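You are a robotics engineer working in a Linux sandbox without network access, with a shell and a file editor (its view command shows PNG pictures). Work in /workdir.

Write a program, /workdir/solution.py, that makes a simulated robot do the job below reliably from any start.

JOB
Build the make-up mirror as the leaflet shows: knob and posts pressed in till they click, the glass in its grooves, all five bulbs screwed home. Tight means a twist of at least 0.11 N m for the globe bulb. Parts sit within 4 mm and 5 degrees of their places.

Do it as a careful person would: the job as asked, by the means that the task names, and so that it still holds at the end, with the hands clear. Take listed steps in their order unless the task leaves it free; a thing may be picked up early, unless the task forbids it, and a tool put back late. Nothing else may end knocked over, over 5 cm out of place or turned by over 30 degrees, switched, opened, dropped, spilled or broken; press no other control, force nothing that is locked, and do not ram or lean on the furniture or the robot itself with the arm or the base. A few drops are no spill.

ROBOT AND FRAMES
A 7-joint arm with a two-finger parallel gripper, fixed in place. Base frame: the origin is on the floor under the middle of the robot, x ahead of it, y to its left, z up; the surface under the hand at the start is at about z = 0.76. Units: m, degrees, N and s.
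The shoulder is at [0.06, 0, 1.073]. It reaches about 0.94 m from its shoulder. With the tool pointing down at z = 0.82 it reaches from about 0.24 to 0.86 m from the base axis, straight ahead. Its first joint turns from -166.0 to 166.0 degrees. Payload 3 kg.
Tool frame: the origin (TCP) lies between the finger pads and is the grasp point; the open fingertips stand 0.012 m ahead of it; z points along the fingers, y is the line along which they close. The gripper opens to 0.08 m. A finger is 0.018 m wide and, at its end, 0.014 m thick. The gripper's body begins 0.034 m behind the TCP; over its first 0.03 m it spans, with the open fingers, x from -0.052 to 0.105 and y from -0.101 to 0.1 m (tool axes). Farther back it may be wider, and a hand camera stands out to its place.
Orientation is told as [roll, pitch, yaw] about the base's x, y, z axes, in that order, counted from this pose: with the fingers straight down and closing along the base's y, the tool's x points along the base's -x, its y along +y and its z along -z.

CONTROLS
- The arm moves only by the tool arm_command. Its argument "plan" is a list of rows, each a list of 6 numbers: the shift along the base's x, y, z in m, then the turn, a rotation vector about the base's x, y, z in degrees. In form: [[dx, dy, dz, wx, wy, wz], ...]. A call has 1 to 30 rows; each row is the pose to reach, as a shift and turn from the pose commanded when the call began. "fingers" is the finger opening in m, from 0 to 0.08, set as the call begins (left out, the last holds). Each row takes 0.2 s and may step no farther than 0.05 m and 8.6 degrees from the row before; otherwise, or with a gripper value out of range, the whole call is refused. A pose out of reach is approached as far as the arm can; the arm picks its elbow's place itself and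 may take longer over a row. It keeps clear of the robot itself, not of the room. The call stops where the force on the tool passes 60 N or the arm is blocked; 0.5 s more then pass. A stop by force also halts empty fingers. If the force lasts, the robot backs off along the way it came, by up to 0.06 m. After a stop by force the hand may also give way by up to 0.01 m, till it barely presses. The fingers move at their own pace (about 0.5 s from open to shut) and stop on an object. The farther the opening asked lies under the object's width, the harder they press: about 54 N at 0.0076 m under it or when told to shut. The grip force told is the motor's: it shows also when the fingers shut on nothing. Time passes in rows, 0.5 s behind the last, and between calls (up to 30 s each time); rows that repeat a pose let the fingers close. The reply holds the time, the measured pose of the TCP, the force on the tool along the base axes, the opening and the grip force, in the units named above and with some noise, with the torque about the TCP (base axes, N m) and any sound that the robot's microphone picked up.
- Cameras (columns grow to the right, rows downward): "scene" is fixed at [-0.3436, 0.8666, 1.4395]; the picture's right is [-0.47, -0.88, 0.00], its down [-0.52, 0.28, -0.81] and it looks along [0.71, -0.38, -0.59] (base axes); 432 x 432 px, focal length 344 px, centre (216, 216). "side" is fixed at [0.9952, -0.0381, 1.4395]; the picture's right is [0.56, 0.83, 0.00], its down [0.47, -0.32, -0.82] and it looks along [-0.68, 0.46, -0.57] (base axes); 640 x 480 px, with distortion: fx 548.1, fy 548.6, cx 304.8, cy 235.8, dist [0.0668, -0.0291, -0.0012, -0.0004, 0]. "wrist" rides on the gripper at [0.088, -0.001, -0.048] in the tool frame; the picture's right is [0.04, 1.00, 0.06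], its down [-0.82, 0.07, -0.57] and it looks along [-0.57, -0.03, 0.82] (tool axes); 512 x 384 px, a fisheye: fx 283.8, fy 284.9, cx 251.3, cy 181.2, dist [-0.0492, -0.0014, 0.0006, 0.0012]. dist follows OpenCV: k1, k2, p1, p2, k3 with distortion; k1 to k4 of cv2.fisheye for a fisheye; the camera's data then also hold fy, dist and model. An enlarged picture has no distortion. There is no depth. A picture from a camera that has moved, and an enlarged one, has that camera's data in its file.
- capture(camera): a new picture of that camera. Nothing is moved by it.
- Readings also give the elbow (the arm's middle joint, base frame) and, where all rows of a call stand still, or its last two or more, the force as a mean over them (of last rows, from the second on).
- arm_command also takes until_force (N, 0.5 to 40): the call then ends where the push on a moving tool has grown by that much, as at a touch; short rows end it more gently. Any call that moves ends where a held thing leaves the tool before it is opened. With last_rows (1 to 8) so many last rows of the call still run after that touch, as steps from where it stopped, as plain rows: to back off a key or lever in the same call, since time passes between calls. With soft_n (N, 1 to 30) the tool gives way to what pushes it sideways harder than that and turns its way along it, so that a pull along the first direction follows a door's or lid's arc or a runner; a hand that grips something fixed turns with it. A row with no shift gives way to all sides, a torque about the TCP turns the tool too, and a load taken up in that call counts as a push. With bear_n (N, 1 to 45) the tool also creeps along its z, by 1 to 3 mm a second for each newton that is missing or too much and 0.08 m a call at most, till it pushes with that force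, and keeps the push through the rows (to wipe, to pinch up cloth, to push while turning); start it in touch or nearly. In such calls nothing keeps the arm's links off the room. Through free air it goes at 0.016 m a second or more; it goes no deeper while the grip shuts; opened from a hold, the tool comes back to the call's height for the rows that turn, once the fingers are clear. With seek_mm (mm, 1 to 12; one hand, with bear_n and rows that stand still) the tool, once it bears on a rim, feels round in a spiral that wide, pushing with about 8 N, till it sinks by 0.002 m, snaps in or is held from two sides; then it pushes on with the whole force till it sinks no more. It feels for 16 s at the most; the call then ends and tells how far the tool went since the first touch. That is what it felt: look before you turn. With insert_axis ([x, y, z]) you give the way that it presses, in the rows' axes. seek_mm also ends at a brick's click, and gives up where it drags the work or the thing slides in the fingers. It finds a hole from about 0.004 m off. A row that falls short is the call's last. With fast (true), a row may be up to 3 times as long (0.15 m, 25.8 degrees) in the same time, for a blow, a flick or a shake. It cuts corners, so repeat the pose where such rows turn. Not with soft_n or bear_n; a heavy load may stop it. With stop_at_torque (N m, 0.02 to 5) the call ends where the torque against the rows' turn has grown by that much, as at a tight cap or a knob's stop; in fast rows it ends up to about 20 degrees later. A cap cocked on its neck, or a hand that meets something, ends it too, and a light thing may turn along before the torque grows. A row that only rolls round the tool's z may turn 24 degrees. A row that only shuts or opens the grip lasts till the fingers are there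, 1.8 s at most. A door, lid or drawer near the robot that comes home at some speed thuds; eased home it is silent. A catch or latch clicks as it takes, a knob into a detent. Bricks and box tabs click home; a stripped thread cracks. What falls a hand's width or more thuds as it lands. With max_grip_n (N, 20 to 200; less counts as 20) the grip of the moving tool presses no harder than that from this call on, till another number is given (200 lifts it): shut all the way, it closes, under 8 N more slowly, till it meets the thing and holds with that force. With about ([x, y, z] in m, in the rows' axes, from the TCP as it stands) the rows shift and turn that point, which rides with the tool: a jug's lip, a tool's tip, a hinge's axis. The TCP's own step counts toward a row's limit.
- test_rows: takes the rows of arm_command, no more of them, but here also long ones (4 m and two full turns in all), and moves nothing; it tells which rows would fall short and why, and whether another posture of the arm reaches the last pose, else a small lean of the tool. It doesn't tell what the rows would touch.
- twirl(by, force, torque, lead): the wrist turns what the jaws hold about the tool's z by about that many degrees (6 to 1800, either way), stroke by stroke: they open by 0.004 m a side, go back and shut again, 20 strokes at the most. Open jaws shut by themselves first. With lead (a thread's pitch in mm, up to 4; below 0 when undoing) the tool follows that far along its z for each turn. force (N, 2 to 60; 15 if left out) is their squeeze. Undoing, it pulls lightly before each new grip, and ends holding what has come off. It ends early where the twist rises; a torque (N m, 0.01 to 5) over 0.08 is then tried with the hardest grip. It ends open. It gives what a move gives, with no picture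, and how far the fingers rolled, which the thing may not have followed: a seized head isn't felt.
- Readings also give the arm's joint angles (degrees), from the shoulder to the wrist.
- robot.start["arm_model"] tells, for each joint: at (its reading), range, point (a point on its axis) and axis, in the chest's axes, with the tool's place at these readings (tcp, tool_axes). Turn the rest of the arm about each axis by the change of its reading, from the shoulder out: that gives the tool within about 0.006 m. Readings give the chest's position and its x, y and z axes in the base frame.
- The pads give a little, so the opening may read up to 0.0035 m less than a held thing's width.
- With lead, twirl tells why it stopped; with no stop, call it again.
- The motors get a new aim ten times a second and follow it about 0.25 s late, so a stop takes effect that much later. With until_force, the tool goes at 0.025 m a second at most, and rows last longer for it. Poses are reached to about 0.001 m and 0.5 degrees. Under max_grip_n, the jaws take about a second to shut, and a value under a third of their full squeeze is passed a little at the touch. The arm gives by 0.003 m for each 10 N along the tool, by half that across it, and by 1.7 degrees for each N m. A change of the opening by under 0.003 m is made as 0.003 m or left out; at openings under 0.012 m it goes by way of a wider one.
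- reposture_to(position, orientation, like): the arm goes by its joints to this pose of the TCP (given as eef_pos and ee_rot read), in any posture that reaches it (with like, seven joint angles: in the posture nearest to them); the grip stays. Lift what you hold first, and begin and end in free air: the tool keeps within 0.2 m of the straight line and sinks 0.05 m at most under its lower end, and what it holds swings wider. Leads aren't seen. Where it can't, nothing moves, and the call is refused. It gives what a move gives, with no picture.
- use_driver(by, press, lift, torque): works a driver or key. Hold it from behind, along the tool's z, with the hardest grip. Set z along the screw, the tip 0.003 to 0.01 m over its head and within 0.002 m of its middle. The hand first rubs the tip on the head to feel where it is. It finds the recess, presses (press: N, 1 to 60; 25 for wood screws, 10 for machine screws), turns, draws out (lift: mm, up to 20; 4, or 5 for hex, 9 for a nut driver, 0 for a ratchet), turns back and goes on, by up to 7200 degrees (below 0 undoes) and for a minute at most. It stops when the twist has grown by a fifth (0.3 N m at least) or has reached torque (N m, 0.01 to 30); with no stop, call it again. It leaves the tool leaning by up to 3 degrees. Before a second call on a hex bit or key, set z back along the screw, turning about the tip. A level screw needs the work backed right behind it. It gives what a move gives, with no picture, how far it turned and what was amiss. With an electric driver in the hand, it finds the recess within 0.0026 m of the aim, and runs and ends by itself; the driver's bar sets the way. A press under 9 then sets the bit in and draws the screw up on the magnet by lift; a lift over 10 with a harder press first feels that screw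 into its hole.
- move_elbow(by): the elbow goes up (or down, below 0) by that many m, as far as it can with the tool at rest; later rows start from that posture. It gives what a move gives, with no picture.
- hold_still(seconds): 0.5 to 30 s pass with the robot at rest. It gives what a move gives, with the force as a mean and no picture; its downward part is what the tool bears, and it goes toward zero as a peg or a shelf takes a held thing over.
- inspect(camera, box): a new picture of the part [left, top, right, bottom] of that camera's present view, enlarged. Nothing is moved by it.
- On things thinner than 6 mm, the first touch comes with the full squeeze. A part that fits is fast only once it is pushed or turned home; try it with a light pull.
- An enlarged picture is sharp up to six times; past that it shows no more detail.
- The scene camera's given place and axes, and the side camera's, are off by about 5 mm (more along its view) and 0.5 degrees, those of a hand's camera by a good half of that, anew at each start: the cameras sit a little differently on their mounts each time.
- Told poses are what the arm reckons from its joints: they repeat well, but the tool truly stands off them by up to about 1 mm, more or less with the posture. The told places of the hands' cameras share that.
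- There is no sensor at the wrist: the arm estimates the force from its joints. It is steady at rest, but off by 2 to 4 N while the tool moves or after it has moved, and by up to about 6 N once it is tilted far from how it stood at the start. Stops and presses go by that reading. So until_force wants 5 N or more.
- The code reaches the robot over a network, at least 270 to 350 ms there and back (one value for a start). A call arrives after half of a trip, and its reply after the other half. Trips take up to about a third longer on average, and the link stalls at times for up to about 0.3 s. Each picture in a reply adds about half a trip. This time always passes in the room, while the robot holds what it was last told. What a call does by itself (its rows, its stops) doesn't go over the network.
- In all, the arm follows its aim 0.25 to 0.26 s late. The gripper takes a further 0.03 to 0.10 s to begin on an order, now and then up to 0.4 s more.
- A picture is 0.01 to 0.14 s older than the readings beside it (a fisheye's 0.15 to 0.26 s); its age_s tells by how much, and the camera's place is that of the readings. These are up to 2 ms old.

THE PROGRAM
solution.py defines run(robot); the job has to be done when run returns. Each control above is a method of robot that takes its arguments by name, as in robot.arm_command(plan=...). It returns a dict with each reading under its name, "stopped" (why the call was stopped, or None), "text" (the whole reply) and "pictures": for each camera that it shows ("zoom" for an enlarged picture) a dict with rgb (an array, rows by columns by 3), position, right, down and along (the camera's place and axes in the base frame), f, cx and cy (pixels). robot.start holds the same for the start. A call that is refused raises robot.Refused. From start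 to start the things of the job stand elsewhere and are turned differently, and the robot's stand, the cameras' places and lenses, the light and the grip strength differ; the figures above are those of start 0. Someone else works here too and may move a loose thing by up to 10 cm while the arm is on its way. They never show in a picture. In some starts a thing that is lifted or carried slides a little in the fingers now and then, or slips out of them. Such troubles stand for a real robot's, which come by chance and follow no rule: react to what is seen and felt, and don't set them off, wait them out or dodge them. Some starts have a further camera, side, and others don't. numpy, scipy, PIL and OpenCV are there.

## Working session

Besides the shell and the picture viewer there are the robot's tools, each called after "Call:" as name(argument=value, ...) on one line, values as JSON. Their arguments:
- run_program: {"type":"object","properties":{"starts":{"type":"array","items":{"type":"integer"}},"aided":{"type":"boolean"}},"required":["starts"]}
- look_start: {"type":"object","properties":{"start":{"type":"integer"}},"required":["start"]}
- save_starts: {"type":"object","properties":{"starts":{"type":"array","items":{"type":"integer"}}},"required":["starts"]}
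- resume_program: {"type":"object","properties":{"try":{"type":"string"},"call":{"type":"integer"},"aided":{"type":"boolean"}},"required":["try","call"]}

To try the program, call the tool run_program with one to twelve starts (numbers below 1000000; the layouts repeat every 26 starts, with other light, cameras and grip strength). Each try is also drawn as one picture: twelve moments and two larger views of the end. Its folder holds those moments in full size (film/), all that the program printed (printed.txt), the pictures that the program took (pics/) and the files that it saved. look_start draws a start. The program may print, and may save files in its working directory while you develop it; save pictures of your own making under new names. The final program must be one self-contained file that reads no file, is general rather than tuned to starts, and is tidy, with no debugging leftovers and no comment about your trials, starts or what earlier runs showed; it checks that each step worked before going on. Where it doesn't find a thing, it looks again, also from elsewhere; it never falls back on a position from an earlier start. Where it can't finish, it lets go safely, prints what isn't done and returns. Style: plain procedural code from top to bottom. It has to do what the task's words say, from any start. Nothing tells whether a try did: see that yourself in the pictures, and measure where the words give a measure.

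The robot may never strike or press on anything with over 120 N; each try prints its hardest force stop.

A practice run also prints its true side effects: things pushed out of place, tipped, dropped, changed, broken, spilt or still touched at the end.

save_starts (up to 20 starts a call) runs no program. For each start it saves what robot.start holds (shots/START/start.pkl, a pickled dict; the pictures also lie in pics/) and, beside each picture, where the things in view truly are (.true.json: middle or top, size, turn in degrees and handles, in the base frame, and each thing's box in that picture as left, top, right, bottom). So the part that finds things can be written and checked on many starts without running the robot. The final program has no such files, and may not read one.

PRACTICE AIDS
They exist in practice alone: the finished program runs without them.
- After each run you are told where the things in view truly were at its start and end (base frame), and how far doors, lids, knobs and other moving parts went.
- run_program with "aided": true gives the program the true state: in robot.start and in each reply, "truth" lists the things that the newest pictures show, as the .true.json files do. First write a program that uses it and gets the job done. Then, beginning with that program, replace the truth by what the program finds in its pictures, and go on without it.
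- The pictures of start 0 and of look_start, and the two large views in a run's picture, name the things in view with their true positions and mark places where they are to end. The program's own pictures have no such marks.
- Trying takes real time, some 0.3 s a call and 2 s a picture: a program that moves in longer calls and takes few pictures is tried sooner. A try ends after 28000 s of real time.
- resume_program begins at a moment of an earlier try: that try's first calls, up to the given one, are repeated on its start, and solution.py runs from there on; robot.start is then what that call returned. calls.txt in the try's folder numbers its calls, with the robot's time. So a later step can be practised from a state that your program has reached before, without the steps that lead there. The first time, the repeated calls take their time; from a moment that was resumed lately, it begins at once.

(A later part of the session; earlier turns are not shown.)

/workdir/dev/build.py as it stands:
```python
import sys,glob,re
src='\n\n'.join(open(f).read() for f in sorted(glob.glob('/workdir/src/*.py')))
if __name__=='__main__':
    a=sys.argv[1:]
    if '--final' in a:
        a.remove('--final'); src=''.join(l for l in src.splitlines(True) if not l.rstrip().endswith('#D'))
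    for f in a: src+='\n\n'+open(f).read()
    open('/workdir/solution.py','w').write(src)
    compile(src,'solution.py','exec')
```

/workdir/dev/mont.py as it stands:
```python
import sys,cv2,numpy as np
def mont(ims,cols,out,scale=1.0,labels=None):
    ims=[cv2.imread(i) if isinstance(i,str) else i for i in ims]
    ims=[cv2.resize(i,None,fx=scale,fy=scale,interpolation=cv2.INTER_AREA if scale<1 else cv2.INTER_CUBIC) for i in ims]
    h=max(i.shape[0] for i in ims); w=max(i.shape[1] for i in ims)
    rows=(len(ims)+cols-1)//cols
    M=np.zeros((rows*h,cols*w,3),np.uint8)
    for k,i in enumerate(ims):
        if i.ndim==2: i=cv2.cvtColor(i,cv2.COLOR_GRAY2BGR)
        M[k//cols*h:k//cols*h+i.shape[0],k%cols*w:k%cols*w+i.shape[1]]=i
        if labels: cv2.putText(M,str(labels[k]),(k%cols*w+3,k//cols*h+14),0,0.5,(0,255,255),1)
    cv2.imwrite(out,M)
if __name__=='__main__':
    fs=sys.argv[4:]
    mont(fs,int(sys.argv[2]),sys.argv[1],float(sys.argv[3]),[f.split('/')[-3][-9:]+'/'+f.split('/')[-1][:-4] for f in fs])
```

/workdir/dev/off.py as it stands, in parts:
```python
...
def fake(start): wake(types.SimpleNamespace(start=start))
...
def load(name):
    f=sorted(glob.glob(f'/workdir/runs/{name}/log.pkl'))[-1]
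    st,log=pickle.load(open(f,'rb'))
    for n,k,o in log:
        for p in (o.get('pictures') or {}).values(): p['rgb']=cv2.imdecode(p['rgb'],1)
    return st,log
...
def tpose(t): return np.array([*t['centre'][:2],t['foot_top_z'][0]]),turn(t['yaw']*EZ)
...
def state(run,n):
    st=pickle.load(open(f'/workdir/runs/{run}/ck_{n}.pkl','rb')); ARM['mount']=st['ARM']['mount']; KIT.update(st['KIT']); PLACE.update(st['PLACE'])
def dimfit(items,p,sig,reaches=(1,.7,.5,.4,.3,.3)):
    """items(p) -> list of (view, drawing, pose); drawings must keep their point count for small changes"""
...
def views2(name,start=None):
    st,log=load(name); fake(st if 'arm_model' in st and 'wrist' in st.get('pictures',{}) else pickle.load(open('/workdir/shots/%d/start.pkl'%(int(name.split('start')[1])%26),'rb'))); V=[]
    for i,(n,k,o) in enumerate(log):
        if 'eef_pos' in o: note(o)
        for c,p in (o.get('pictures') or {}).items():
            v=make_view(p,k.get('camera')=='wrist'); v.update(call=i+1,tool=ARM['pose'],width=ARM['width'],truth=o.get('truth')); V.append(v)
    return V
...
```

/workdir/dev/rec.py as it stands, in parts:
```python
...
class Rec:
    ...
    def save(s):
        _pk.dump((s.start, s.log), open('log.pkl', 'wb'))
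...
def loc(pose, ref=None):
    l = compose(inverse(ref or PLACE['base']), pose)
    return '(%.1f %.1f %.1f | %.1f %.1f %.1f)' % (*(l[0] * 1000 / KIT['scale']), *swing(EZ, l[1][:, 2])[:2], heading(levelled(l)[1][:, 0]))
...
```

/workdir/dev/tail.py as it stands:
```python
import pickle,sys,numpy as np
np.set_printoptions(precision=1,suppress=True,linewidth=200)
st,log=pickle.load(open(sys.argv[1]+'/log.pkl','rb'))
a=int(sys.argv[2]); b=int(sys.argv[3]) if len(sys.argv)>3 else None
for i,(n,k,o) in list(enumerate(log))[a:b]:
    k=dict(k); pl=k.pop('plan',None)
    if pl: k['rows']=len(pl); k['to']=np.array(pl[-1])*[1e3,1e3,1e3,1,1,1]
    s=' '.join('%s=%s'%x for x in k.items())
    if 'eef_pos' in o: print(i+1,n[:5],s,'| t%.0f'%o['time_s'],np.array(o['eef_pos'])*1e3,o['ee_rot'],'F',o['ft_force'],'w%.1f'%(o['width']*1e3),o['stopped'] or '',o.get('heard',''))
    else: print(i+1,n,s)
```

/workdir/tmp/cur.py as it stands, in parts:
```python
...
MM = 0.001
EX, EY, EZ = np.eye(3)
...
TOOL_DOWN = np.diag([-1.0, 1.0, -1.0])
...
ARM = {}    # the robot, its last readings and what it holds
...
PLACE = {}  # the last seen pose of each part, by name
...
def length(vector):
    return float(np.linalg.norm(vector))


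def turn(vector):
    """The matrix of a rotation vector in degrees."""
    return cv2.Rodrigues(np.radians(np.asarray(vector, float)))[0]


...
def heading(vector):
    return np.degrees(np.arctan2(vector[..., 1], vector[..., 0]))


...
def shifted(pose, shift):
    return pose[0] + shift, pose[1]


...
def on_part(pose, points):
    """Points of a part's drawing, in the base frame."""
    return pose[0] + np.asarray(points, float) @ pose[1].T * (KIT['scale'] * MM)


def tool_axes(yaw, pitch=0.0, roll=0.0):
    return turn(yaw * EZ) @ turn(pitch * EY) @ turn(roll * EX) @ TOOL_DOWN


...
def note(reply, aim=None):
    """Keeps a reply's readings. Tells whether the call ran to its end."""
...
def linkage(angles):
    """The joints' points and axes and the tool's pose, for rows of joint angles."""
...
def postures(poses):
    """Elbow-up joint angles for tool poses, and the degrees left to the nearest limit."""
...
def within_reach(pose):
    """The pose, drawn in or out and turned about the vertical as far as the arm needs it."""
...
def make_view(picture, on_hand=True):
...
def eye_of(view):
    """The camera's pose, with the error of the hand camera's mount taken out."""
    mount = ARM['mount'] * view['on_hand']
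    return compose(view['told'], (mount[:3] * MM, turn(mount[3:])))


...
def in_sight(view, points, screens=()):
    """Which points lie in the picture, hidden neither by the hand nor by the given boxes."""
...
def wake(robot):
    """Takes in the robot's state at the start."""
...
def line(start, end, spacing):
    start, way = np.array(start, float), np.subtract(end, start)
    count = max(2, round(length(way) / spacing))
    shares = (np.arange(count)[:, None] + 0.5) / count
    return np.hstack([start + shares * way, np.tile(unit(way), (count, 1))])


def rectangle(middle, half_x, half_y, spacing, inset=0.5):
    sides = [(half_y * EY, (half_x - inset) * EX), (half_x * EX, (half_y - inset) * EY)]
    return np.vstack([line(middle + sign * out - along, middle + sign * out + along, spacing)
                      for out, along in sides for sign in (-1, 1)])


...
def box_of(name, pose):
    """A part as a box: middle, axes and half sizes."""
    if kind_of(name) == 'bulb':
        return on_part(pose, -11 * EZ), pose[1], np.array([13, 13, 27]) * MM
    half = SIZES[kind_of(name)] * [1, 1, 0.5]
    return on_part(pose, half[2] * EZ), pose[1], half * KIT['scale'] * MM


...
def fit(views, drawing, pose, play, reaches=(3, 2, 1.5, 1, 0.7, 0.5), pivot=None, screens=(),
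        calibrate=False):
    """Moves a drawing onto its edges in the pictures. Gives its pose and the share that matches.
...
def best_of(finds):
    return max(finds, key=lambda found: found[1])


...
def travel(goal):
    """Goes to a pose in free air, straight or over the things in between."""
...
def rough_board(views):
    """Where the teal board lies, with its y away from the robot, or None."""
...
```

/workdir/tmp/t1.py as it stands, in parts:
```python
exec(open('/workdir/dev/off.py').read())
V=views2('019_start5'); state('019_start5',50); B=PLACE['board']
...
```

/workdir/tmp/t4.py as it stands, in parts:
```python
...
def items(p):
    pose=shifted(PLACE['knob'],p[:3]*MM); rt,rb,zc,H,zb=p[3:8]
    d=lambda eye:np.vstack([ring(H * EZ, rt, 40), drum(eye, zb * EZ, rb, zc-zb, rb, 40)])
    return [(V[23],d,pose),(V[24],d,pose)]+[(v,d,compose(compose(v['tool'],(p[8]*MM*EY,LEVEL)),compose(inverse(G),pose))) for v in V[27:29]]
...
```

View /workdir/tmp/m.png

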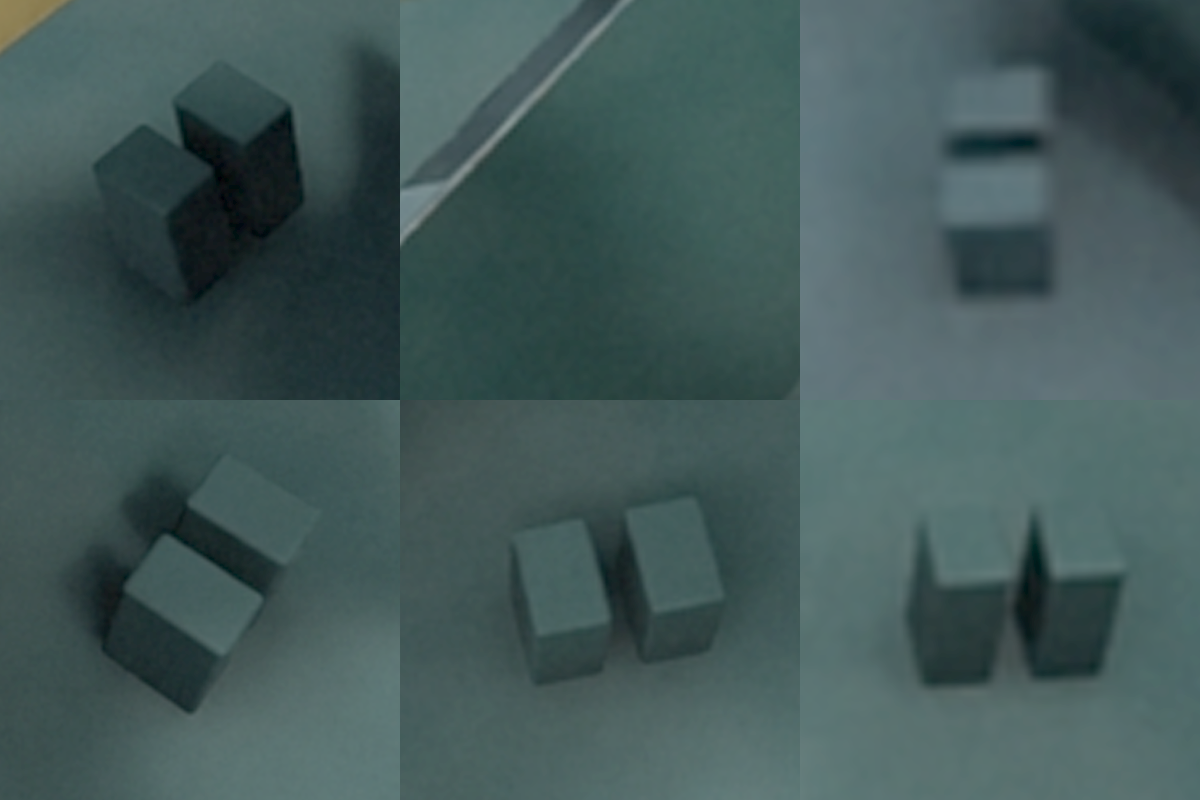

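```bash
cd /workdir
python dev/tail.py runs/019_start1 0 | grep -n -B1 -E "stopped|refus" | cut -c1-250; python - <<'E'
import pickle
for s in range(5):
  st,log=pickle.load(open(f'runs/019_start{s}/log.pkl','rb'))
  for i,(n,k,o) in enumerate(log):
    t=o.get('text','')
    if 'out of reach' in t or 'refused' in o: print(s,i+1,len(k.get('plan',[])),o.get('joint angles'),[l for l in t.split('\n') if 'reach' in l],o.get('refused',''))
    if n=='twirl' and not o['stopped']: print(s,i+1,t.split('\n')[-4:],[l for l in t.split('\n') if 'strok' in l or 'twirl' in l])
E
```

```text
70-70 arm_c until_force=6 rows=4 to=[-0.   0.  -7.8  0.   0.   0.1] | t176 [450.2 550.7 818.8] [-0.1, 0.1, 69.2] F [1.8, -2.4, 0.7] w23.1  
71:71 arm_c until_force=6 rows=4 to=[  0.    0.  -12.4   0.    0.    0. ] | t178 [450.3 550.8 812.6] [-0.1, 0.1, 69.2] F [0.1, -0.9, -0.3] w23.1 stopped in row 4: the force on the tool changed by as much as was asked; the commanded pose now lies on t
--
100-100 arm_c until_force=6 rows=5 to=[-0.6 -0.  -8.  -0.   0.   0.1] | t227 [433.9 653.4 931.7] [0.2, -5.2, 38.8] F [1.0, -1.1, 0.2] w19.1  
101:101 arm_c until_force=6 rows=6 to=[  0.    0.  -21.4   0.    0.    0. ] | t229 [433.9 653.4 917.3] [0.2, -5.2, 38.8] F [-0.4, -2.5, -1.0] w19.1 stopped in row 6: the force on the tool changed by as much as was asked; the commanded pose now lies o
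--
130-130 arm_c until_force=6 rows=5 to=[ 0.1  0.  -8.1  0.1 -0.1 -0.1] | t277 [547.3 513.1 932.7] [-0.1, 0.2, 38.8] F [2.1, 0.6, 0.7] w19.1  
131:131 arm_c until_force=6 rows=6 to=[  0.    0.  -21.6   0.    0.    0. ] | t279 [546.9 513.6 918. ] [-0.2, 0.3, 38.9] F [1.3, -1.2, 1.3] w19.1 stopped in row 6: the force on the tool changed by as much as was asked; the commanded pose now lies on 
0 314 ['chest position: [0.0, 0.0002, 1.0729]', 'chest axes: [[1.0, 0.0, 0.0], [0.0, 1.0, 0.0], [0.0, 0.0, 1.0]]', 'fingers rolled: 600.0', 'strokes: 6'] ['strokes: 6']
0 437 ['chest position: [0.0, 0.0002, 1.0729]', 'chest axes: [[1.0, 0.0, 0.0], [0.0, 1.0, 0.0], [0.0, 0.0, 1.0]]', 'fingers rolled: 761.0', 'strokes: 7'] ['strokes: 7']
0 442 8 [-112.0, -7.9, 162.4, 116.1, 2.6, 56.0, -208.9] ['out of reach, approached as far as the arm can: row 1 (row 1: joint 3, 7 at its end (1 is at the shoulder); short by 0.001 m and 6.0 degrees)'] 
1 160 3 [-33.7, -48.6, 57.9, 136.1, 46.7, 70.6, -37.5] ["out of reach, approached as far as the arm can: row 2 (row 2: the arm would meet the robot's body; short by 0.022 m and 0.0 degrees)"] 
1 162 8 [-33.6, -48.7, 57.9, 136.0, 46.7, 70.6, -37.3] ["out of reach, approached as far as the arm can: row 1 (row 1: the arm would meet the robot's body; short by 0.007 m and 0.0 degrees)"] 
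1 165 12 [-33.5, -48.7, 57.4, 135.7, 46.3, 71.2, -37.3] ["out of reach, approached as far as the arm can: row 3 (row 3: the arm would meet the robot's body; short by 0.007 m and 0.0 degrees)"] 
1 224 14 [-130.1, -46.4, 162.9, 90.9, 42.1, 6.6, -208.7] ['out of reach, approached as far as the arm can: row 13 (row 13: joint 3, 7 at its end (1 is at the shoulder); short by 0.022 m and 1.0 degrees)'] 
1 265 12 [-130.4, -48.6, 163.7, 90.1, 42.5, 5.1, -208.2] ['out of reach, approached as far as the arm can: row 12 (row 12: joint 3, 7 at its end (1 is at the shoulder); short by 0.016 m and 1.0 degrees)'] 
2 286 ['chest position: [-0.0002, 0.0001, 1.0731]', 'chest axes: [[1.0, 0.0, 0.0], [0.0, 1.0, 0.0], [0.0, 0.0, 1.0]]', 'fingers rolled: 900.0', 'strokes: 6'] ['strokes: 6']
2 374 ['chest position: [-0.0002, 0.0001, 1.0731]', 'chest axes: [[1.0, 0.0, 0.0], [0.0, 1.0, 0.0], [0.0, 0.0, 1.0]]', 'fingers rolled: 679.0', 'strokes: 8'] ['strokes: 8']
2 460 ['chest position: [-0.0002, 0.0001, 1.0731]', 'chest axes: [[1.0, 0.0, 0.0], [0.0, 1.0, 0.0], [0.0, 0.0, 1.0]]', 'fingers rolled: 720.0', 'strokes: 9'] ['strokes: 9']
3 262 ['chest position: [0.0, -0.0, 1.0727]', 'chest axes: [[1.0, 0.0, 0.0], [0.0, 1.0, 0.0], [0.0, 0.0, 1.0]]', 'fingers rolled: 910.0', 'strokes: 6'] ['strokes: 6']
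3 350 ['chest position: [0.0, -0.0, 1.0727]', 'chest axes: [[1.0, 0.0, 0.0], [0.0, 1.0, 0.0], [0.0, 0.0, 1.0]]', 'fingers rolled: 910.0', 'strokes: 6'] ['strokes: 6']
4 502 6 [-163.8, -86.8, 92.5, 55.9, 135.6, 161.4, -128.5] ['out of reach, approached as far as the arm can: row 3 (row 3: joint 1 at its end (1 is at the shoulder); short by 0.007 m and 0.0 degrees)'] 
4 511 ['chest position: [-0.0, 0.0001, 1.073]', 'chest axes: [[1.0, 0.0, 0.0], [0.0, 1.0, 0.0], [0.0, 0.0, 1.0]]', 'fingers rolled: 760.0', 'strokes: 9'] ['strokes: 9']
```

```bash
cd /workdir; grep -E "rail|twirl|offset bulb|lowered bulb|in hand bulb" runs/019_start4/printed.txt | cut -c1-170 | sed 's/the twist at the wrist rose to the torque asked for/T/' | head -48; ls runs/019_start3/f*bulb1* runs/019_start4/f*rail*
```

```text
   grasp rail 2.4 (250.4 -146.0 15.4 | 0.0 -0.0 -0.8)
   locate rail (250.0 -145.7 0.6 | 0.0 0.0 -0.6) change (-0.4 0.3 -0.3 | 0.0 0.0 0.3) 0.91
   grasp rail 2.5 (250.0 -145.7 15.1 | 0.0 0.0 -0.6)
   locate rail (250.1 -145.4 -0.3 | 0.0 0.0 -0.6) change (0.1 0.3 -0.9 | -0.0 0.0 -0.1) 0.79
== rail held: call 207, t 453, real 704
   in hand rail (-1.0 0.7 0.5 | 0.1 0.3 -0.3) 0.83 truth-est [0.6 0.2 0.8] tilt 1/0
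   lowered rail miss [-0.14  0.61  0.  ] (0.4 -0.1 0.2 | -0.2 0.3 -0.2) [ 0.7  2.7 -1.4] 
   offset rail (0.1 0.7 -0.4 | -0.2 -0.5 -0.3) 0.85 truth-est [ 0.2 -0.   0.5] tilt 0/1
== rail fast: call 229, t 488, real 752
   seat: rail (-0.4 0.6 0.4 | -0.0 -0.0 -0.5) 0.79
   in hand bulb 1 (1.0 0.2 -0.1 | -0.1 3.5 0.9) 0.87 truth-est [-1.1 -1.8 -0.3] tilt 3/4
   lowered bulb miss [-0.19 -0.63  0.  ] (0.8 1.5 1.8 | -0.1 -0.2 0.1) [-0.4  0.   3.4] 
   seat: rail (0.3 -0.2 0.3 | -0.0 -0.0 0.2) 0.75
   offset bulb 1 (-0.2 -0.0 1.1 | -0.2 0.1 0.0) 0.88 truth-est [0.8 0.4 0.2] tilt 0/0
   twirl 1200 0.06 z 990.9 [ 0.9  2.8 -0.6] T {'fingers rolled': 898.0}
   twirl 40 0.16 z 990.8 [ 0.4  0.7 -1.1] T {'fingers rolled': 17.0}
   offset bulb 1 (0.9 1.7 -0.5 | 0.2 -0.6 0.0) 0.79 truth-est [-0.1  0.6  0.8] tilt 0/1
   seat: rail (0.9 -6.0 -0.0 | -0.0 0.0 -1.3) 0.41
   in hand bulb 2 (1.1 0.5 0.4 | 0.4 -0.4 0.6) 0.80 truth-est [-0.5 -2.1  0.4] tilt 1/1
   lowered bulb miss [ 0.56 -0.17  0.  ] (1.2 1.3 4.9 | -0.1 -0.3 0.3) [0.7 0.8 2. ] 
   seat: rail (-1.7 0.6 0.0 | -0.0 -0.0 -0.1) 0.79
   in hand bulb 2 (3.2 0.3 -1.9 | 1.7 -7.3 -1.2) 0.79 truth-est [-0.7 -1.9 -0.8] tilt 8/8
   lowered bulb miss [ 0.17 -0.22  0.  ] (0.2 0.6 6.4 | 0.1 -0.2 0.1) [ 1.6 -0.1  2.4] 
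   seat: rail (-0.3 -0.4 -0.5 | -0.0 -0.0 -0.2) 0.75
   in hand bulb 2 (0.0 0.3 0.0 | 0.1 -0.7 0.7) 0.83 truth-est [-0.9 -1.   0.9] tilt 1/1
   lowered bulb miss [ 0.6  -0.03  0.  ] (0.2 0.5 3.1 | 0.3 -0.1 0.1) [-0.4 -0.6  2.2] 
   seat: rail (-0.2 -0.8 0.2 | -0.0 -0.0 0.0) 0.82
   offset bulb 2 (0.2 0.8 -0.2 | -0.3 -0.1 -0.0) 0.85 truth-est [1.2 1.4 1.5] tilt 0/0
   twirl 1200 0.06 z 989.9 [-0.4  2.1 -3.5] T {'fingers rolled': 907.0}
   twirl 40 0.16 z 989.8 [-0.5  2.5 -1.9] T {'fingers rolled': 17.0}
   offset bulb 2 (-0.2 -0.3 -1.4 | -0.0 -0.7 0.0) 0.82 truth-est [0.2 2.  1.7] tilt 0/1
   seat: rail (0.3 -6.4 -0.0 | -0.0 -0.0 -0.7) 0.32
   seat: rail (-2.1 1.6 -0.2 | -0.0 -0.0 -0.3) 0.75
   in hand bulb 3 (1.8 0.2 -0.8 | -1.9 -1.8 -0.7) 0.78 truth-est [0.6 0.6 2.5] tilt 6/3
   lowered bulb miss [0.06 0.23 0.  ] (0.3 0.2 -0.3 | -0.3 0.3 0.2) [ 0.9  2.5 -0.7] 
   seat: rail (1.2 -0.2 -0.0 | -0.0 0.0 -0.1) 0.81
   offset bulb 3 (-0.7 0.1 0.2 | -0.5 -0.1 0.0) 0.88 truth-est [1.2 1.7 1.1] tilt 0/0
   twirl 1200 0.06 z 991.4 [-0.1 -0.8 -1.5] T {'fingers rolled': 878.0}
   twirl 40 0.16 z 991.4 [ 1.2 -0.5 -1.3] T {'fingers rolled': 12.0}
   offset bulb 3 (-1.1 -0.1 -1.7 | 0.3 -0.9 0.0) 0.82 truth-est [0.1 1.3 2. ] tilt 0/1
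   seat: rail (-0.3 -4.7 -0.1 | -0.0 0.0 -1.7) 0.48
   in hand bulb 5 (0.6 -0.1 0.6 | 0.1 -2.4 -0.4) 0.68 truth-est [1.  0.4 2. ] tilt 2/3
   lowered bulb miss [-0.14  0.08  0.  ] (1.0 -0.4 -0.0 | 0.2 0.1 0.3) [-2.3  5.3  1. ] 
   seat: rail (1.2 -0.3 -0.0 | -0.0 0.0 -4.2) 0.45
   offset bulb 5 (-1.0 4.6 -0.0 | -0.3 -0.2 -0.0) 0.84 truth-est [1.7 1.7 1.3] tilt 0/0
   twirl 1200 0.06 z 992.9 [ 0.4 -0.3 -2.2] None {'fingers rolled': 760.0}
runs/019_start3/f054_bulb1_88.jpg
runs/019_start3/f055_bulb1_80.jpg
runs/019_start3/f057_bulb1_80.jpg
runs/019_start3/f059_bulb1_82.jpg
runs/019_start4/f030_rail_80.jpg
runs/019_start4/f031_rail_70.jpg
runs/019_start4/f034_rail_82.jpg
runs/019_start4/f035_rail_85.jpg
runs/019_start4/f038_rail_79.jpg
runs/019_start4/f040_rail_74.jpg
runs/019_start4/f045_rail_40.jpg
runs/019_start4/f047_rail_79.jpg
runs/019_start4/f049_rail_74.jpg
runs/019_start4/f051_rail_82.jpg
runs/019_start4/f056_rail_31.jpg
runs/019_start4/f057_rail_74.jpg
runs/019_start4/f059_rail_80.jpg
runs/019_start4/f064_rail_47.jpg
runs/019_start4/f066_rail_45.jpg
```

```bash
cd /workdir; cat > dev/joints.py <<'E'
exec(open('/workdir/dev/off.py').read())
import matplotlib; matplotlib.use('Agg'); import matplotlib.pyplot as plt
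E
python -c "import matplotlib" 2>&1; cat > dev/joints.py <<'E'
exec(open('/workdir/dev/off.py').read())
ims=[]
for name in sys.argv[1:]:
    s,log=pickle.load(open(f'/workdir/runs/{name}/log.pkl','rb')); fake(s); R=[]
    for i,(n,k,o) in enumerate(log):
        if 'eef_pos' in o: note(o); R.append((i+1,ARM['pose'],ARM['joints'],o['elbow']))
    A=postures([r[1] for r in R])[0]; E=linkage(A)[0][:,3]; J=np.array([r[2] for r in R]); d=np.linalg.norm(E-[r[3] for r in R],axis=1)*1e3
    im=np.full((240,1300,3),255,np.uint8); x=np.array([r[0] for r in R])*2.4
    for c in range(0,550,50): cv2.putText(im,str(c),(int(c*2.4),235),0,.4,(0,0,0)); cv2.line(im,(int(c*2.4),0),(int(c*2.4),240),(220,220,220))
    cv2.line(im,(0,120),(1300,120),(200,200,200))
    for y,c in ((J[:,1],(0,160,0)),(J[:,2],(255,0,0)),(J[:,6]/2,(180,180,180)),(d,(0,0,255))): cv2.polylines(im,[np.c_[x,120-y*.65].astype(np.int32)],False,c)
    cv2.putText(im,name+' green j2, blue j3, grey j7/2, red elbow dev mm',(5,12),0,.45,(0,0,0)); ims.append(im)
    print(name,'max elbow dev %.0f'%d.max(),'max |j3| %.0f'%np.abs(J[:,2]).max())
cv2.imwrite('/workdir/tmp/m.png',np.vstack(ims))
E
python dev/joints.py 019_start0 019_start1 019_start3 019_start4
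```

```text
Traceback (most recent call last):
  File "<string>", line 1, in <module>
    import matplotlib
ModuleNotFoundError: No module named 'matplotlib'
019_start0 max elbow dev 236 max |j3| 162
019_start1 max elbow dev 239 max |j3| 164
019_start3 max elbow dev 189 max |j3| 151
019_start4 max elbow dev 382 max |j3| 146
```

View /workdir/tmp/m.png

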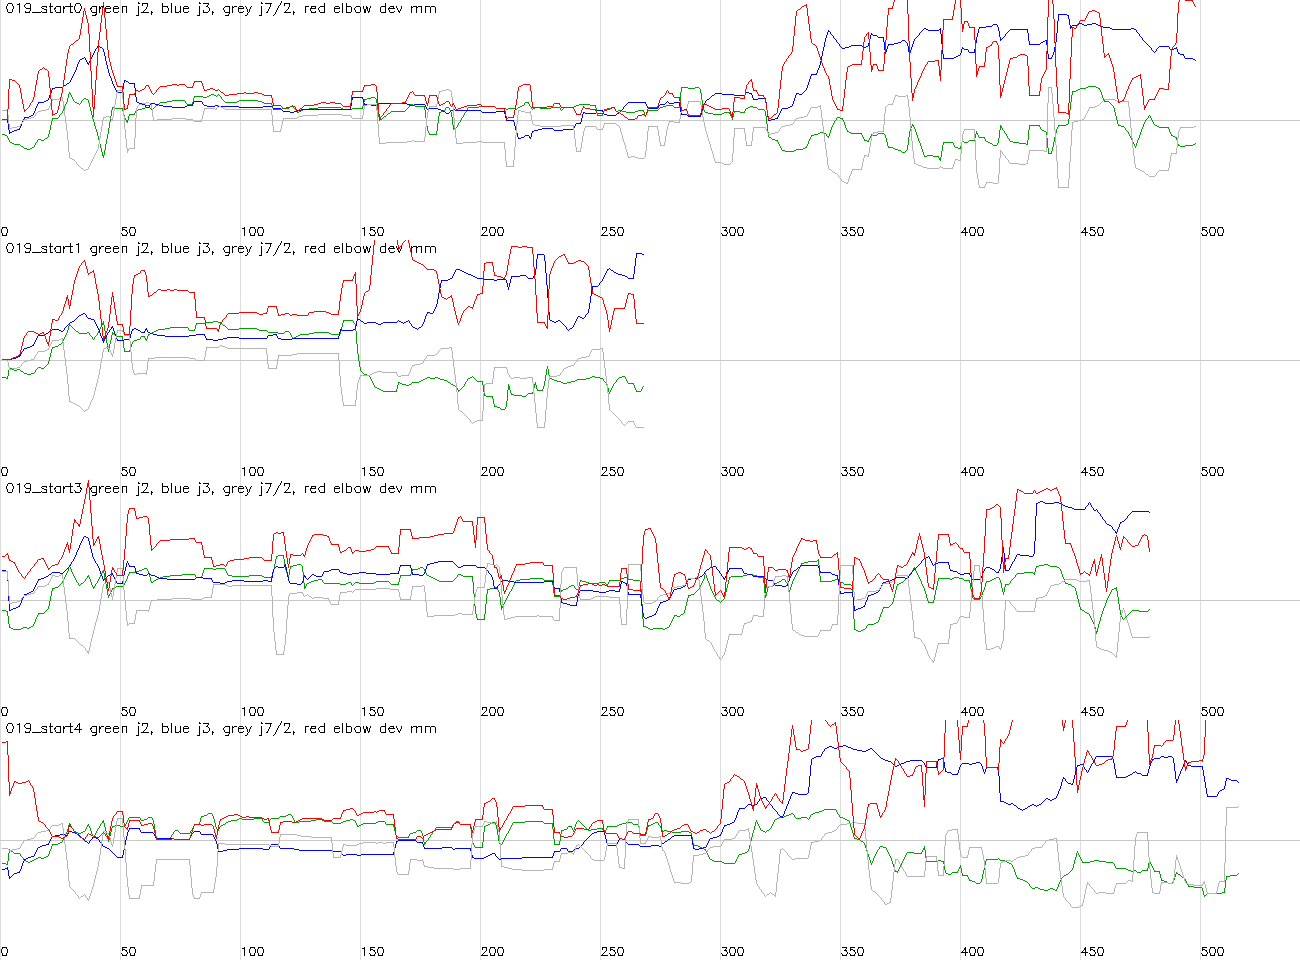

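```bash
cd /workdir; cat > tmp/x.py <<'E'
def run(robot):
    robot=Rec(robot); wake(robot)
    PLACE['board']=rough_board([make_view(p,c=='wrist') for c,p in robot.start['pictures'].items()])
    board=PLACE['board']; yaw=heading(board[1][:,1])
    def now(): return [o['time_s'] for _,_,o in robot.log if 'time_s' in o][-1]
    for mode in ('re','el'):
      for x,y,t in ((400,-175,0),(-40,-175,0),(-260,-175,0),(-270,0,180),(70,0,180),(410,0,180)):
        travel(within_reach((on_part(board,[x,y,330]),tool_axes(yaw+t,15 if t else -10))))
        w=postures([ARM['aim']])[0][0]; j=ARM['joints']; t0=now(); aim=ARM['aim']
        dev=np.linalg.norm(linkage(np.linspace(j,w,9))[2]-aim[0],axis=1).max()*1e3
        try:
            if mode=='re': r=robot.reposture_to(position=aim[0].tolist(),orientation=Rotation.from_matrix(aim[1]@TOOL_DOWN).as_euler('xyz',degrees=True).tolist(),like=w.tolist())
            else: r=robot.move_elbow(by=0.3)
        except robot.Refused as e: print('refused',e); continue
        note(r)
        print(mode,j.round(),'->',(ARM['joints']-w).round(),'dev %.0f dt %.1f'%(dev,now()-t0),(ARM['pose'][0]-aim[0])*1e3,r['stopped'],r['text'].split('\n')[12:])
    robot.save()
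E
python dev/build.py dev/rec.py tmp/x.py
```

```text
(no output)
```

Call:
run_program(starts=[0], aided=true)

```text
start 0: the program ran to its end; ended at 78 s after 28 calls; force stops 0; side effects: none; picture: runs/024_start0/film.png
truly, at the start (base frame, m): mirror base middle [0.34, 0.526, 0.786], turned -47.0 degrees; mirror glass middle [0.101, 0.667, 0.826], turned 51.0 degrees; bulb rail middle [0.412, 0.242, 0.784], turned -47.0 degrees; dimmer knob middle [0.164, 0.441, 0.775], turned 81.0 degrees; grooved post middle [0.243, 0.675, 0.843], turned -41.0 degrees; grooved post middle [0.483, 0.421, 0.843], turned 133.0 degrees; globe bulb middle [0.532, 0.252, 0.796], turned 168.0 degrees; globe bulb middle [0.559, 0.185, 0.776], turned 77.0 degrees; globe bulb middle [0.237, 0.359, 0.779], turned -91.0 degrees; globe bulb middle [0.556, 0.329, 0.779], turned 99.0 degrees; globe bulb middle [0.557, 0.414, 0.779], turned 153.0 degrees; face wash tube cap middle [0.692, 0.23, 0.792], turned 132.0 degrees; teal work board middle [0.305, 0.493, 0.774], turned -47.0 degrees; face wash tube middle [0.753, 0.284, 0.776], turned 132.0 degrees
truly, at the end (base frame, m): mirror base middle [0.34, 0.526, 0.786], turned -47.0 degrees; mirror glass middle [0.101, 0.667, 0.826], turned 51.0 degrees; bulb rail middle [0.412, 0.242, 0.784], turned -47.0 degrees; dimmer knob middle [0.164, 0.441, 0.775], turned 81.0 degrees; grooved post middle [0.243, 0.675, 0.843], turned -41.0 degrees; grooved post middle [0.483, 0.421, 0.843], turned 133.0 degrees; globe bulb middle [0.532, 0.252, 0.796], turned 168.0 degrees; globe bulb middle [0.559, 0.185, 0.776], turned 77.0 degrees; globe bulb middle [0.237, 0.359, 0.779], turned -91.0 degrees; globe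 bulb middle [0.556, 0.329, 0.779], turned 99.0 degrees; globe bulb middle [0.557, 0.414, 0.779], turned 153.0 degrees; face wash tube cap middle [0.692, 0.23, 0.792], turned 132.0 degrees; face wash tube middle [0.753, 0.284, 0.776], turned 132.0 degrees
re [ 30. -34. -19. 150.  -7.  54. -25.] -> [ 0. -0. -0. -0. -0.  0.  0.] dev 3 dt 1.8 [-0.28  0.12 -0.08] None []
re [ 31. -40.  43. 146.  25.  58.  15.] -> [ 2. -0. -2. -0. -1.  0.  1.] dev 22 dt 2.5 [ 0.19 -0.04  0.27] None []
re [ 84.   0.  13. 117. -10.  58.  60.] -> [-15.   0.  15.   0.  -0.  -0.   0.] dev 1 dt 1.4 [-0.1   0.03 -0.27] None []
re [  69.   21.   20.   92.  -21.   60. -125.] -> [-3.  0.  3. -0. -1.  0.  1.] dev 4 dt 1.7 [ 0.07 -0.17 -0.28] None []
re [  66.  -10.   -9.  132.   -8.   44. -160.] -> [-0.  0.  0. -0.  0.  0. -0.] dev 1 dt 1.5 [-0.17  0.15  0.18] None []
re [  39.   -6.  -19.  127.   -4.   44. -175.] -> [ 1.  0. -1.  0.  0. -0. -0.] dev 1 dt 1.6 [-0.01  0.53 -0.52] None []
el [ -3. -33.  11. 149.  14.  56. -42.] -> [-13.  -1.  12.  -0.   8.   1.  -7.] dev 1 dt 1.3 [ 0.1 -0.1  0. ] None []
el [ 23. -46.  50. 145.  33.  62.   9.] -> [-14.  -1.  13.   0.   8.  -0.  -6.] dev 35 dt 2.1 [ 0.3  -0.34  0.14] None []
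el [ 66.   0.  32. 117. -10.  58.  60.] -> [-33.   0.  33.   0.   0.  -0.  -0.] dev 1 dt 1.2 [ 0.1  -0.14 -0.21] None []
el [  55.   24.   38.   91.  -29.   62. -120.] -> [-18.   1.  21.  -1.  -9.   2.   5.] dev 15 dt 1.6 [0.4  0.45 0.43] None []
el [  50.  -11.    7.  132.   -3.   44. -164.] -> [-7. -0.  7.  0.  2. -0. -1.] dev 1 dt 1.2 [-0.34 -0.21  0.14] None []
el [  33.   -6.  -13.  127.   -3.   44. -176.] -> [ 13.  -0. -13.  -0.  -2.  -0.   1.] dev 1 dt 1.2 [ 0.35 -0.28 -0.08] None []
```

```bash
cd /workdir
ls runs/019_start4/f04[3-9]* runs/019_start4/f05[0-3]*; python dev/mont.py tmp/m.png 3 0.8 runs/019_start3/f057_bulb1_80.jpg runs/019_start3/f059_bulb1_82.jpg runs/019_start4/f039_* runs/019_start4/f046_* runs/019_start4/f048_* runs/019_start4/f050_*; python dev/tail.py runs/019_start3 421 429 | cut -c1-170
```

```text
runs/019_start4/f043_bulb2_91.jpg
runs/019_start4/f044_bulb2_78.jpg
runs/019_start4/f045_rail_40.jpg
runs/019_start4/f046_bulb2_79.jpg
runs/019_start4/f047_rail_79.jpg
runs/019_start4/f048_bulb2_78.jpg
runs/019_start4/f049_rail_74.jpg
runs/019_start4/f050_bulb2_82.jpg
runs/019_start4/f051_rail_82.jpg
runs/019_start4/f052_bulb2_85.jpg
runs/019_start4/f053_bulb2_82.jpg
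422 inspect camera=wrist box=[121, 40, 230, 150]
423 inspect camera=wrist box=[182, 104, 313, 235]
424 arm_c rows=12 to=[ -1.1  -6.3 -75.5  59.1   4.7   0.5] | t1043 [ 258.   612.4 1005.6] [18.2, -57.5, 73.6] F [1.2, 0.5, -1.6] w32.5  
425 inspect camera=wrist box=[130, 141, 373, 384]
426 arm_c rows=1 to=[ 0.1 -1.6 -5.1  0.1 -0.  -0.6] | t1045 [ 258.4  611.7 1000.3] [17.5, -57.8, 73.8] F [0.1, 0.9, -1.9] w32.5  
427 arm_c until_force=6 rows=2 to=[-0.1 -0.1 -6.9 -0.   0.1 -0. ] | t1046 [258.1 611.6 993.3] [17.5, -57.8, 73.9] F [1.0, 0.8, -1.8] w32.5  
428 arm_c until_force=6 rows=4 to=[-0.1 -0.2 -7.9 -0.   0.1 -0.1] | t1048 [257.9 611.5 990.1] [17.7, -57.8, 73.6] F [0.6, 0.3, -3.0] w32.5 stopped in row 4: the force on 
429 arm_c until_force=6 rows=2 to=[ 0.   0.  -7.1  0.   0.   0. ] | t1049 [257.9 611.5 990.1] [17.7, -57.8, 73.6] F [0.9, 1.2, -3.5] w32.5 stopped in row 2: the force on 
```

View /workdir/tmp/m.png

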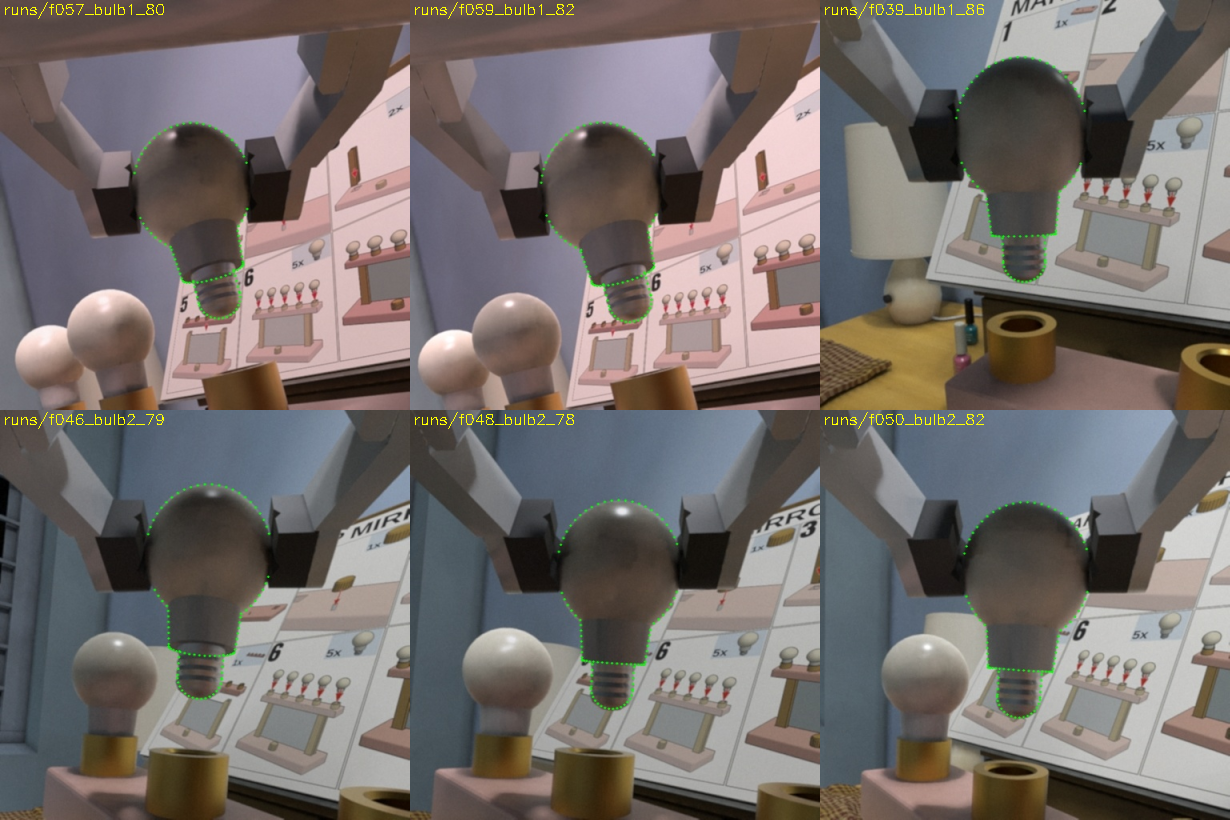

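```bash
cd /workdir; cat > dev/moved.py <<'E'
# prints every change in the true pose of base/board (or given names) over a run
import pickle,sys,numpy as np
st,log=pickle.load(open('/workdir/runs/'+sys.argv[1]+'/log.pkl','rb')); names=sys.argv[2:] or ['base','board']; last={}
for i,(n,k,o) in enumerate(log):
    if n=='twirl': print('  %d twirl'%(i+1),end='')
    for t in o.get('truth') or []:
        nm=t['name'].split()[-1]
        if nm in names:
            v=np.r_[np.array(t['centre'])*1e3,t['yaw'],t['tilt']]
            if nm not in last or np.abs(v-last[nm][0]).max()>1.5: print('\n',nm,'between',last.get(nm,[0,0])[1],'and',i+1,v,end=''); last[nm]=[v,i+1]
            last[nm][1]=i+1
print()
E
python dev/moved.py 019_start4 rail; python dev/moved.py 019_start0 rail; grep == runs/019_start4/printed.txt | cut -c1-100 | sed -n 12,18p
```

```text
 rail between 0 and 1 [ 540. -162.  789.  -89.    0.]
 rail between 206 and 207 [ 539. -162.  829.  -89.    0.]
 rail between 207 and 208 [ 5.450e+02 -7.800e+01  1.004e+03 -2.300e+01  1.000e+00]
 rail between 208 and 209 [ 558.   66. 1054.   91.    0.]
 rail between 213 and 214 [703.  95. 970.  91.   1.]
 rail between 216 and 217 [704.  96. 965.  91.   0.]
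 rail between 217 and 218 [704.  97. 958.  91.   1.]
 rail between 218 and 219 [704.  96. 951.  91.   1.]
 rail between 219 and 220 [704.  96. 944.  91.   0.]  261 twirl  262 twirl
 rail between 261 and 262 [693.  95. 943.  85.   0.]  394 twirl  395 twirl
 rail between 394 and 395 [685.  96. 943.  79.   0.]  473 twirl  474 twirl
 rail between 473 and 474 [684.  95. 943.  74.   0.]  511 twirl

 rail between 0 and 1 [412. 242. 784. -47.   0.]
 rail between 187 and 188 [411. 241. 823. -47.   0.]
 rail between 188 and 189 [358. 310. 997.  19.   0.]
 rail between 189 and 190 [ 265.  426. 1046.  133.    0.]
 rail between 194 and 195 [354. 540. 961. 133.   0.]
 rail between 197 and 198 [354. 540. 956. 133.   0.]
 rail between 198 and 199 [354. 540. 949. 133.   0.]
 rail between 199 and 200 [354. 540. 941. 133.   0.]
 rail between 200 and 201 [354. 540. 935. 133.   0.]  243 twirl  244 twirl  278 twirl  279 twirl
 rail between 278 and 279 [354. 539. 935. 131.   0.]
 rail between 302 and 303 [354. 537. 935. 131.   0.]  314 twirl  363 twirl  364 twirl  401 twirl  402 twirl
 rail between 401 and 402 [352. 537. 935. 130.   0.]  437 twirl  491 twirl  492 twirl
 rail between 491 and 492 [355. 539. 935. 127.   0.]
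== rail fast: call 229, t 488, real 752
== bulb 1 held: call 239, t 516, real 777
== bulb 1 in socket: call 260, t 552, real 812
== bulb 1 fast: call 265, t 639, real 904
== bulb 2 held: call 275, t 666, real 931
== TROUBLE: call 286, t 686, real 955
b0.58 b0.54 b0.52 /0.36 == survey: call 324, t 744, real 1041
```

```bash
cd /workdir
cat > tmp/t1.py <<'E'
exec(open('/workdir/dev/off.py').read())
def clips(p):
    dx,hx,inner,outer,h=p
    return lambda eye: np.vstack([rectangle(np.array([x*dx,y*(inner+outer)/2,h]),hx,(outer-inner)/2,1.0,1.0) for x in (-1,1) for y in (-1,1)])
ims=[]
for run,ck in (('019_start5',50),('019_start4',None),('019_start2',None),('019_start0',None),('019_start3',None)):
    V=views2(run); ck=min(int(f.split('_')[-1][:-4]) for f in glob.glob(f'runs/{run}/ck_*')); state(run,ck); B=PLACE['board']
    P0=on_part(B,[-274.5,-40,0]),B[1]; pts=on_part(P0,[[-56.5,0,22],[56.5,0,22]])
    g=PLACE['glass']; vs=[]
    for v in V:
        t=[t for t in v['truth'] if t['name'].endswith('glass')]
        if t: v['screens'].append(box_of('glass',tpose(t[0])))
        if any(in_sight(v,p) and length(eye_of(v)[0]-p)/v['focal'][0]<0.0009 for p in pts): vs.append(v)
    p=[56.55,7.0,3.0,12.3,22]
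    pose,m=best_of(fit(vs,clips(p),shifted(P0,B[1]@[a*MM,b*MM,0]),[3,3,1,0,0,1]) for a in (-2,0,2) for b in (-2,0,2))
    f=lambda q:[(v,clips(q[:5]),(pose[0]+B[1]@[q[5]*MM,q[6]*MM,0],turn(q[7]*EZ)@pose[1])) for v in vs]
    try: q,r=dimfit(f,p+[0,0,0],[.3,.1,.1,.1,1,1,1,1])
    except Exception as e: q,r=str(e)[:30],0
    print(run,len(vs),loc(pose,B),'%.2f'%m,q,'%.2f'%r)
E
python tmp/t1.py
```

```text
019_start5 2 (-274.4 -38.2 1.1 | 0.0 0.0 0.2) 0.64 [56.51  7.06  2.98 12.32 22.06  0.05 -0.03  0.02] 0.13
019_start4 17 (-274.3 -38.0 -0.8 | -0.0 -0.0 -0.0) 0.29 [56.48  7.02  2.98 12.36 21.98  0.05  0.07  0.  ] 0.15
019_start2 13 (-274.2 -38.5 -0.4 | -0.0 -0.0 0.2) 0.36 [56.57  7.06  2.92 12.34 21.83 -0.02 -0.19 -0.07] 0.15
019_start0 9 (-274.2 -36.8 0.8 | -0.0 0.0 0.2) 0.45 [56.6   7.05  2.94 12.35 22.11  0.09  0.05 -0.11] 0.15
019_start3 13 (-274.2 -37.1 -0.2 | -0.0 0.0 0.1) 0.32 [56.75  7.07  3.01 12.37 21.84 -0.22 -0.07 -0.08] 0.14
```

```bash
cd /workdir; ls runs/023_start5/f*.jpg runs/019_start1/f011*; python dev/mont.py tmp/m.png 2 0.62 runs/023_start5/f001*.jpg runs/019_start1/f011*.jpg runs/019_start0/f011*.jpg runs/019_start5/f008*.jpg
```

```text
runs/019_start1/f011_post2_77.jpg
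runs/023_start5/f001_post2_64.jpg
```

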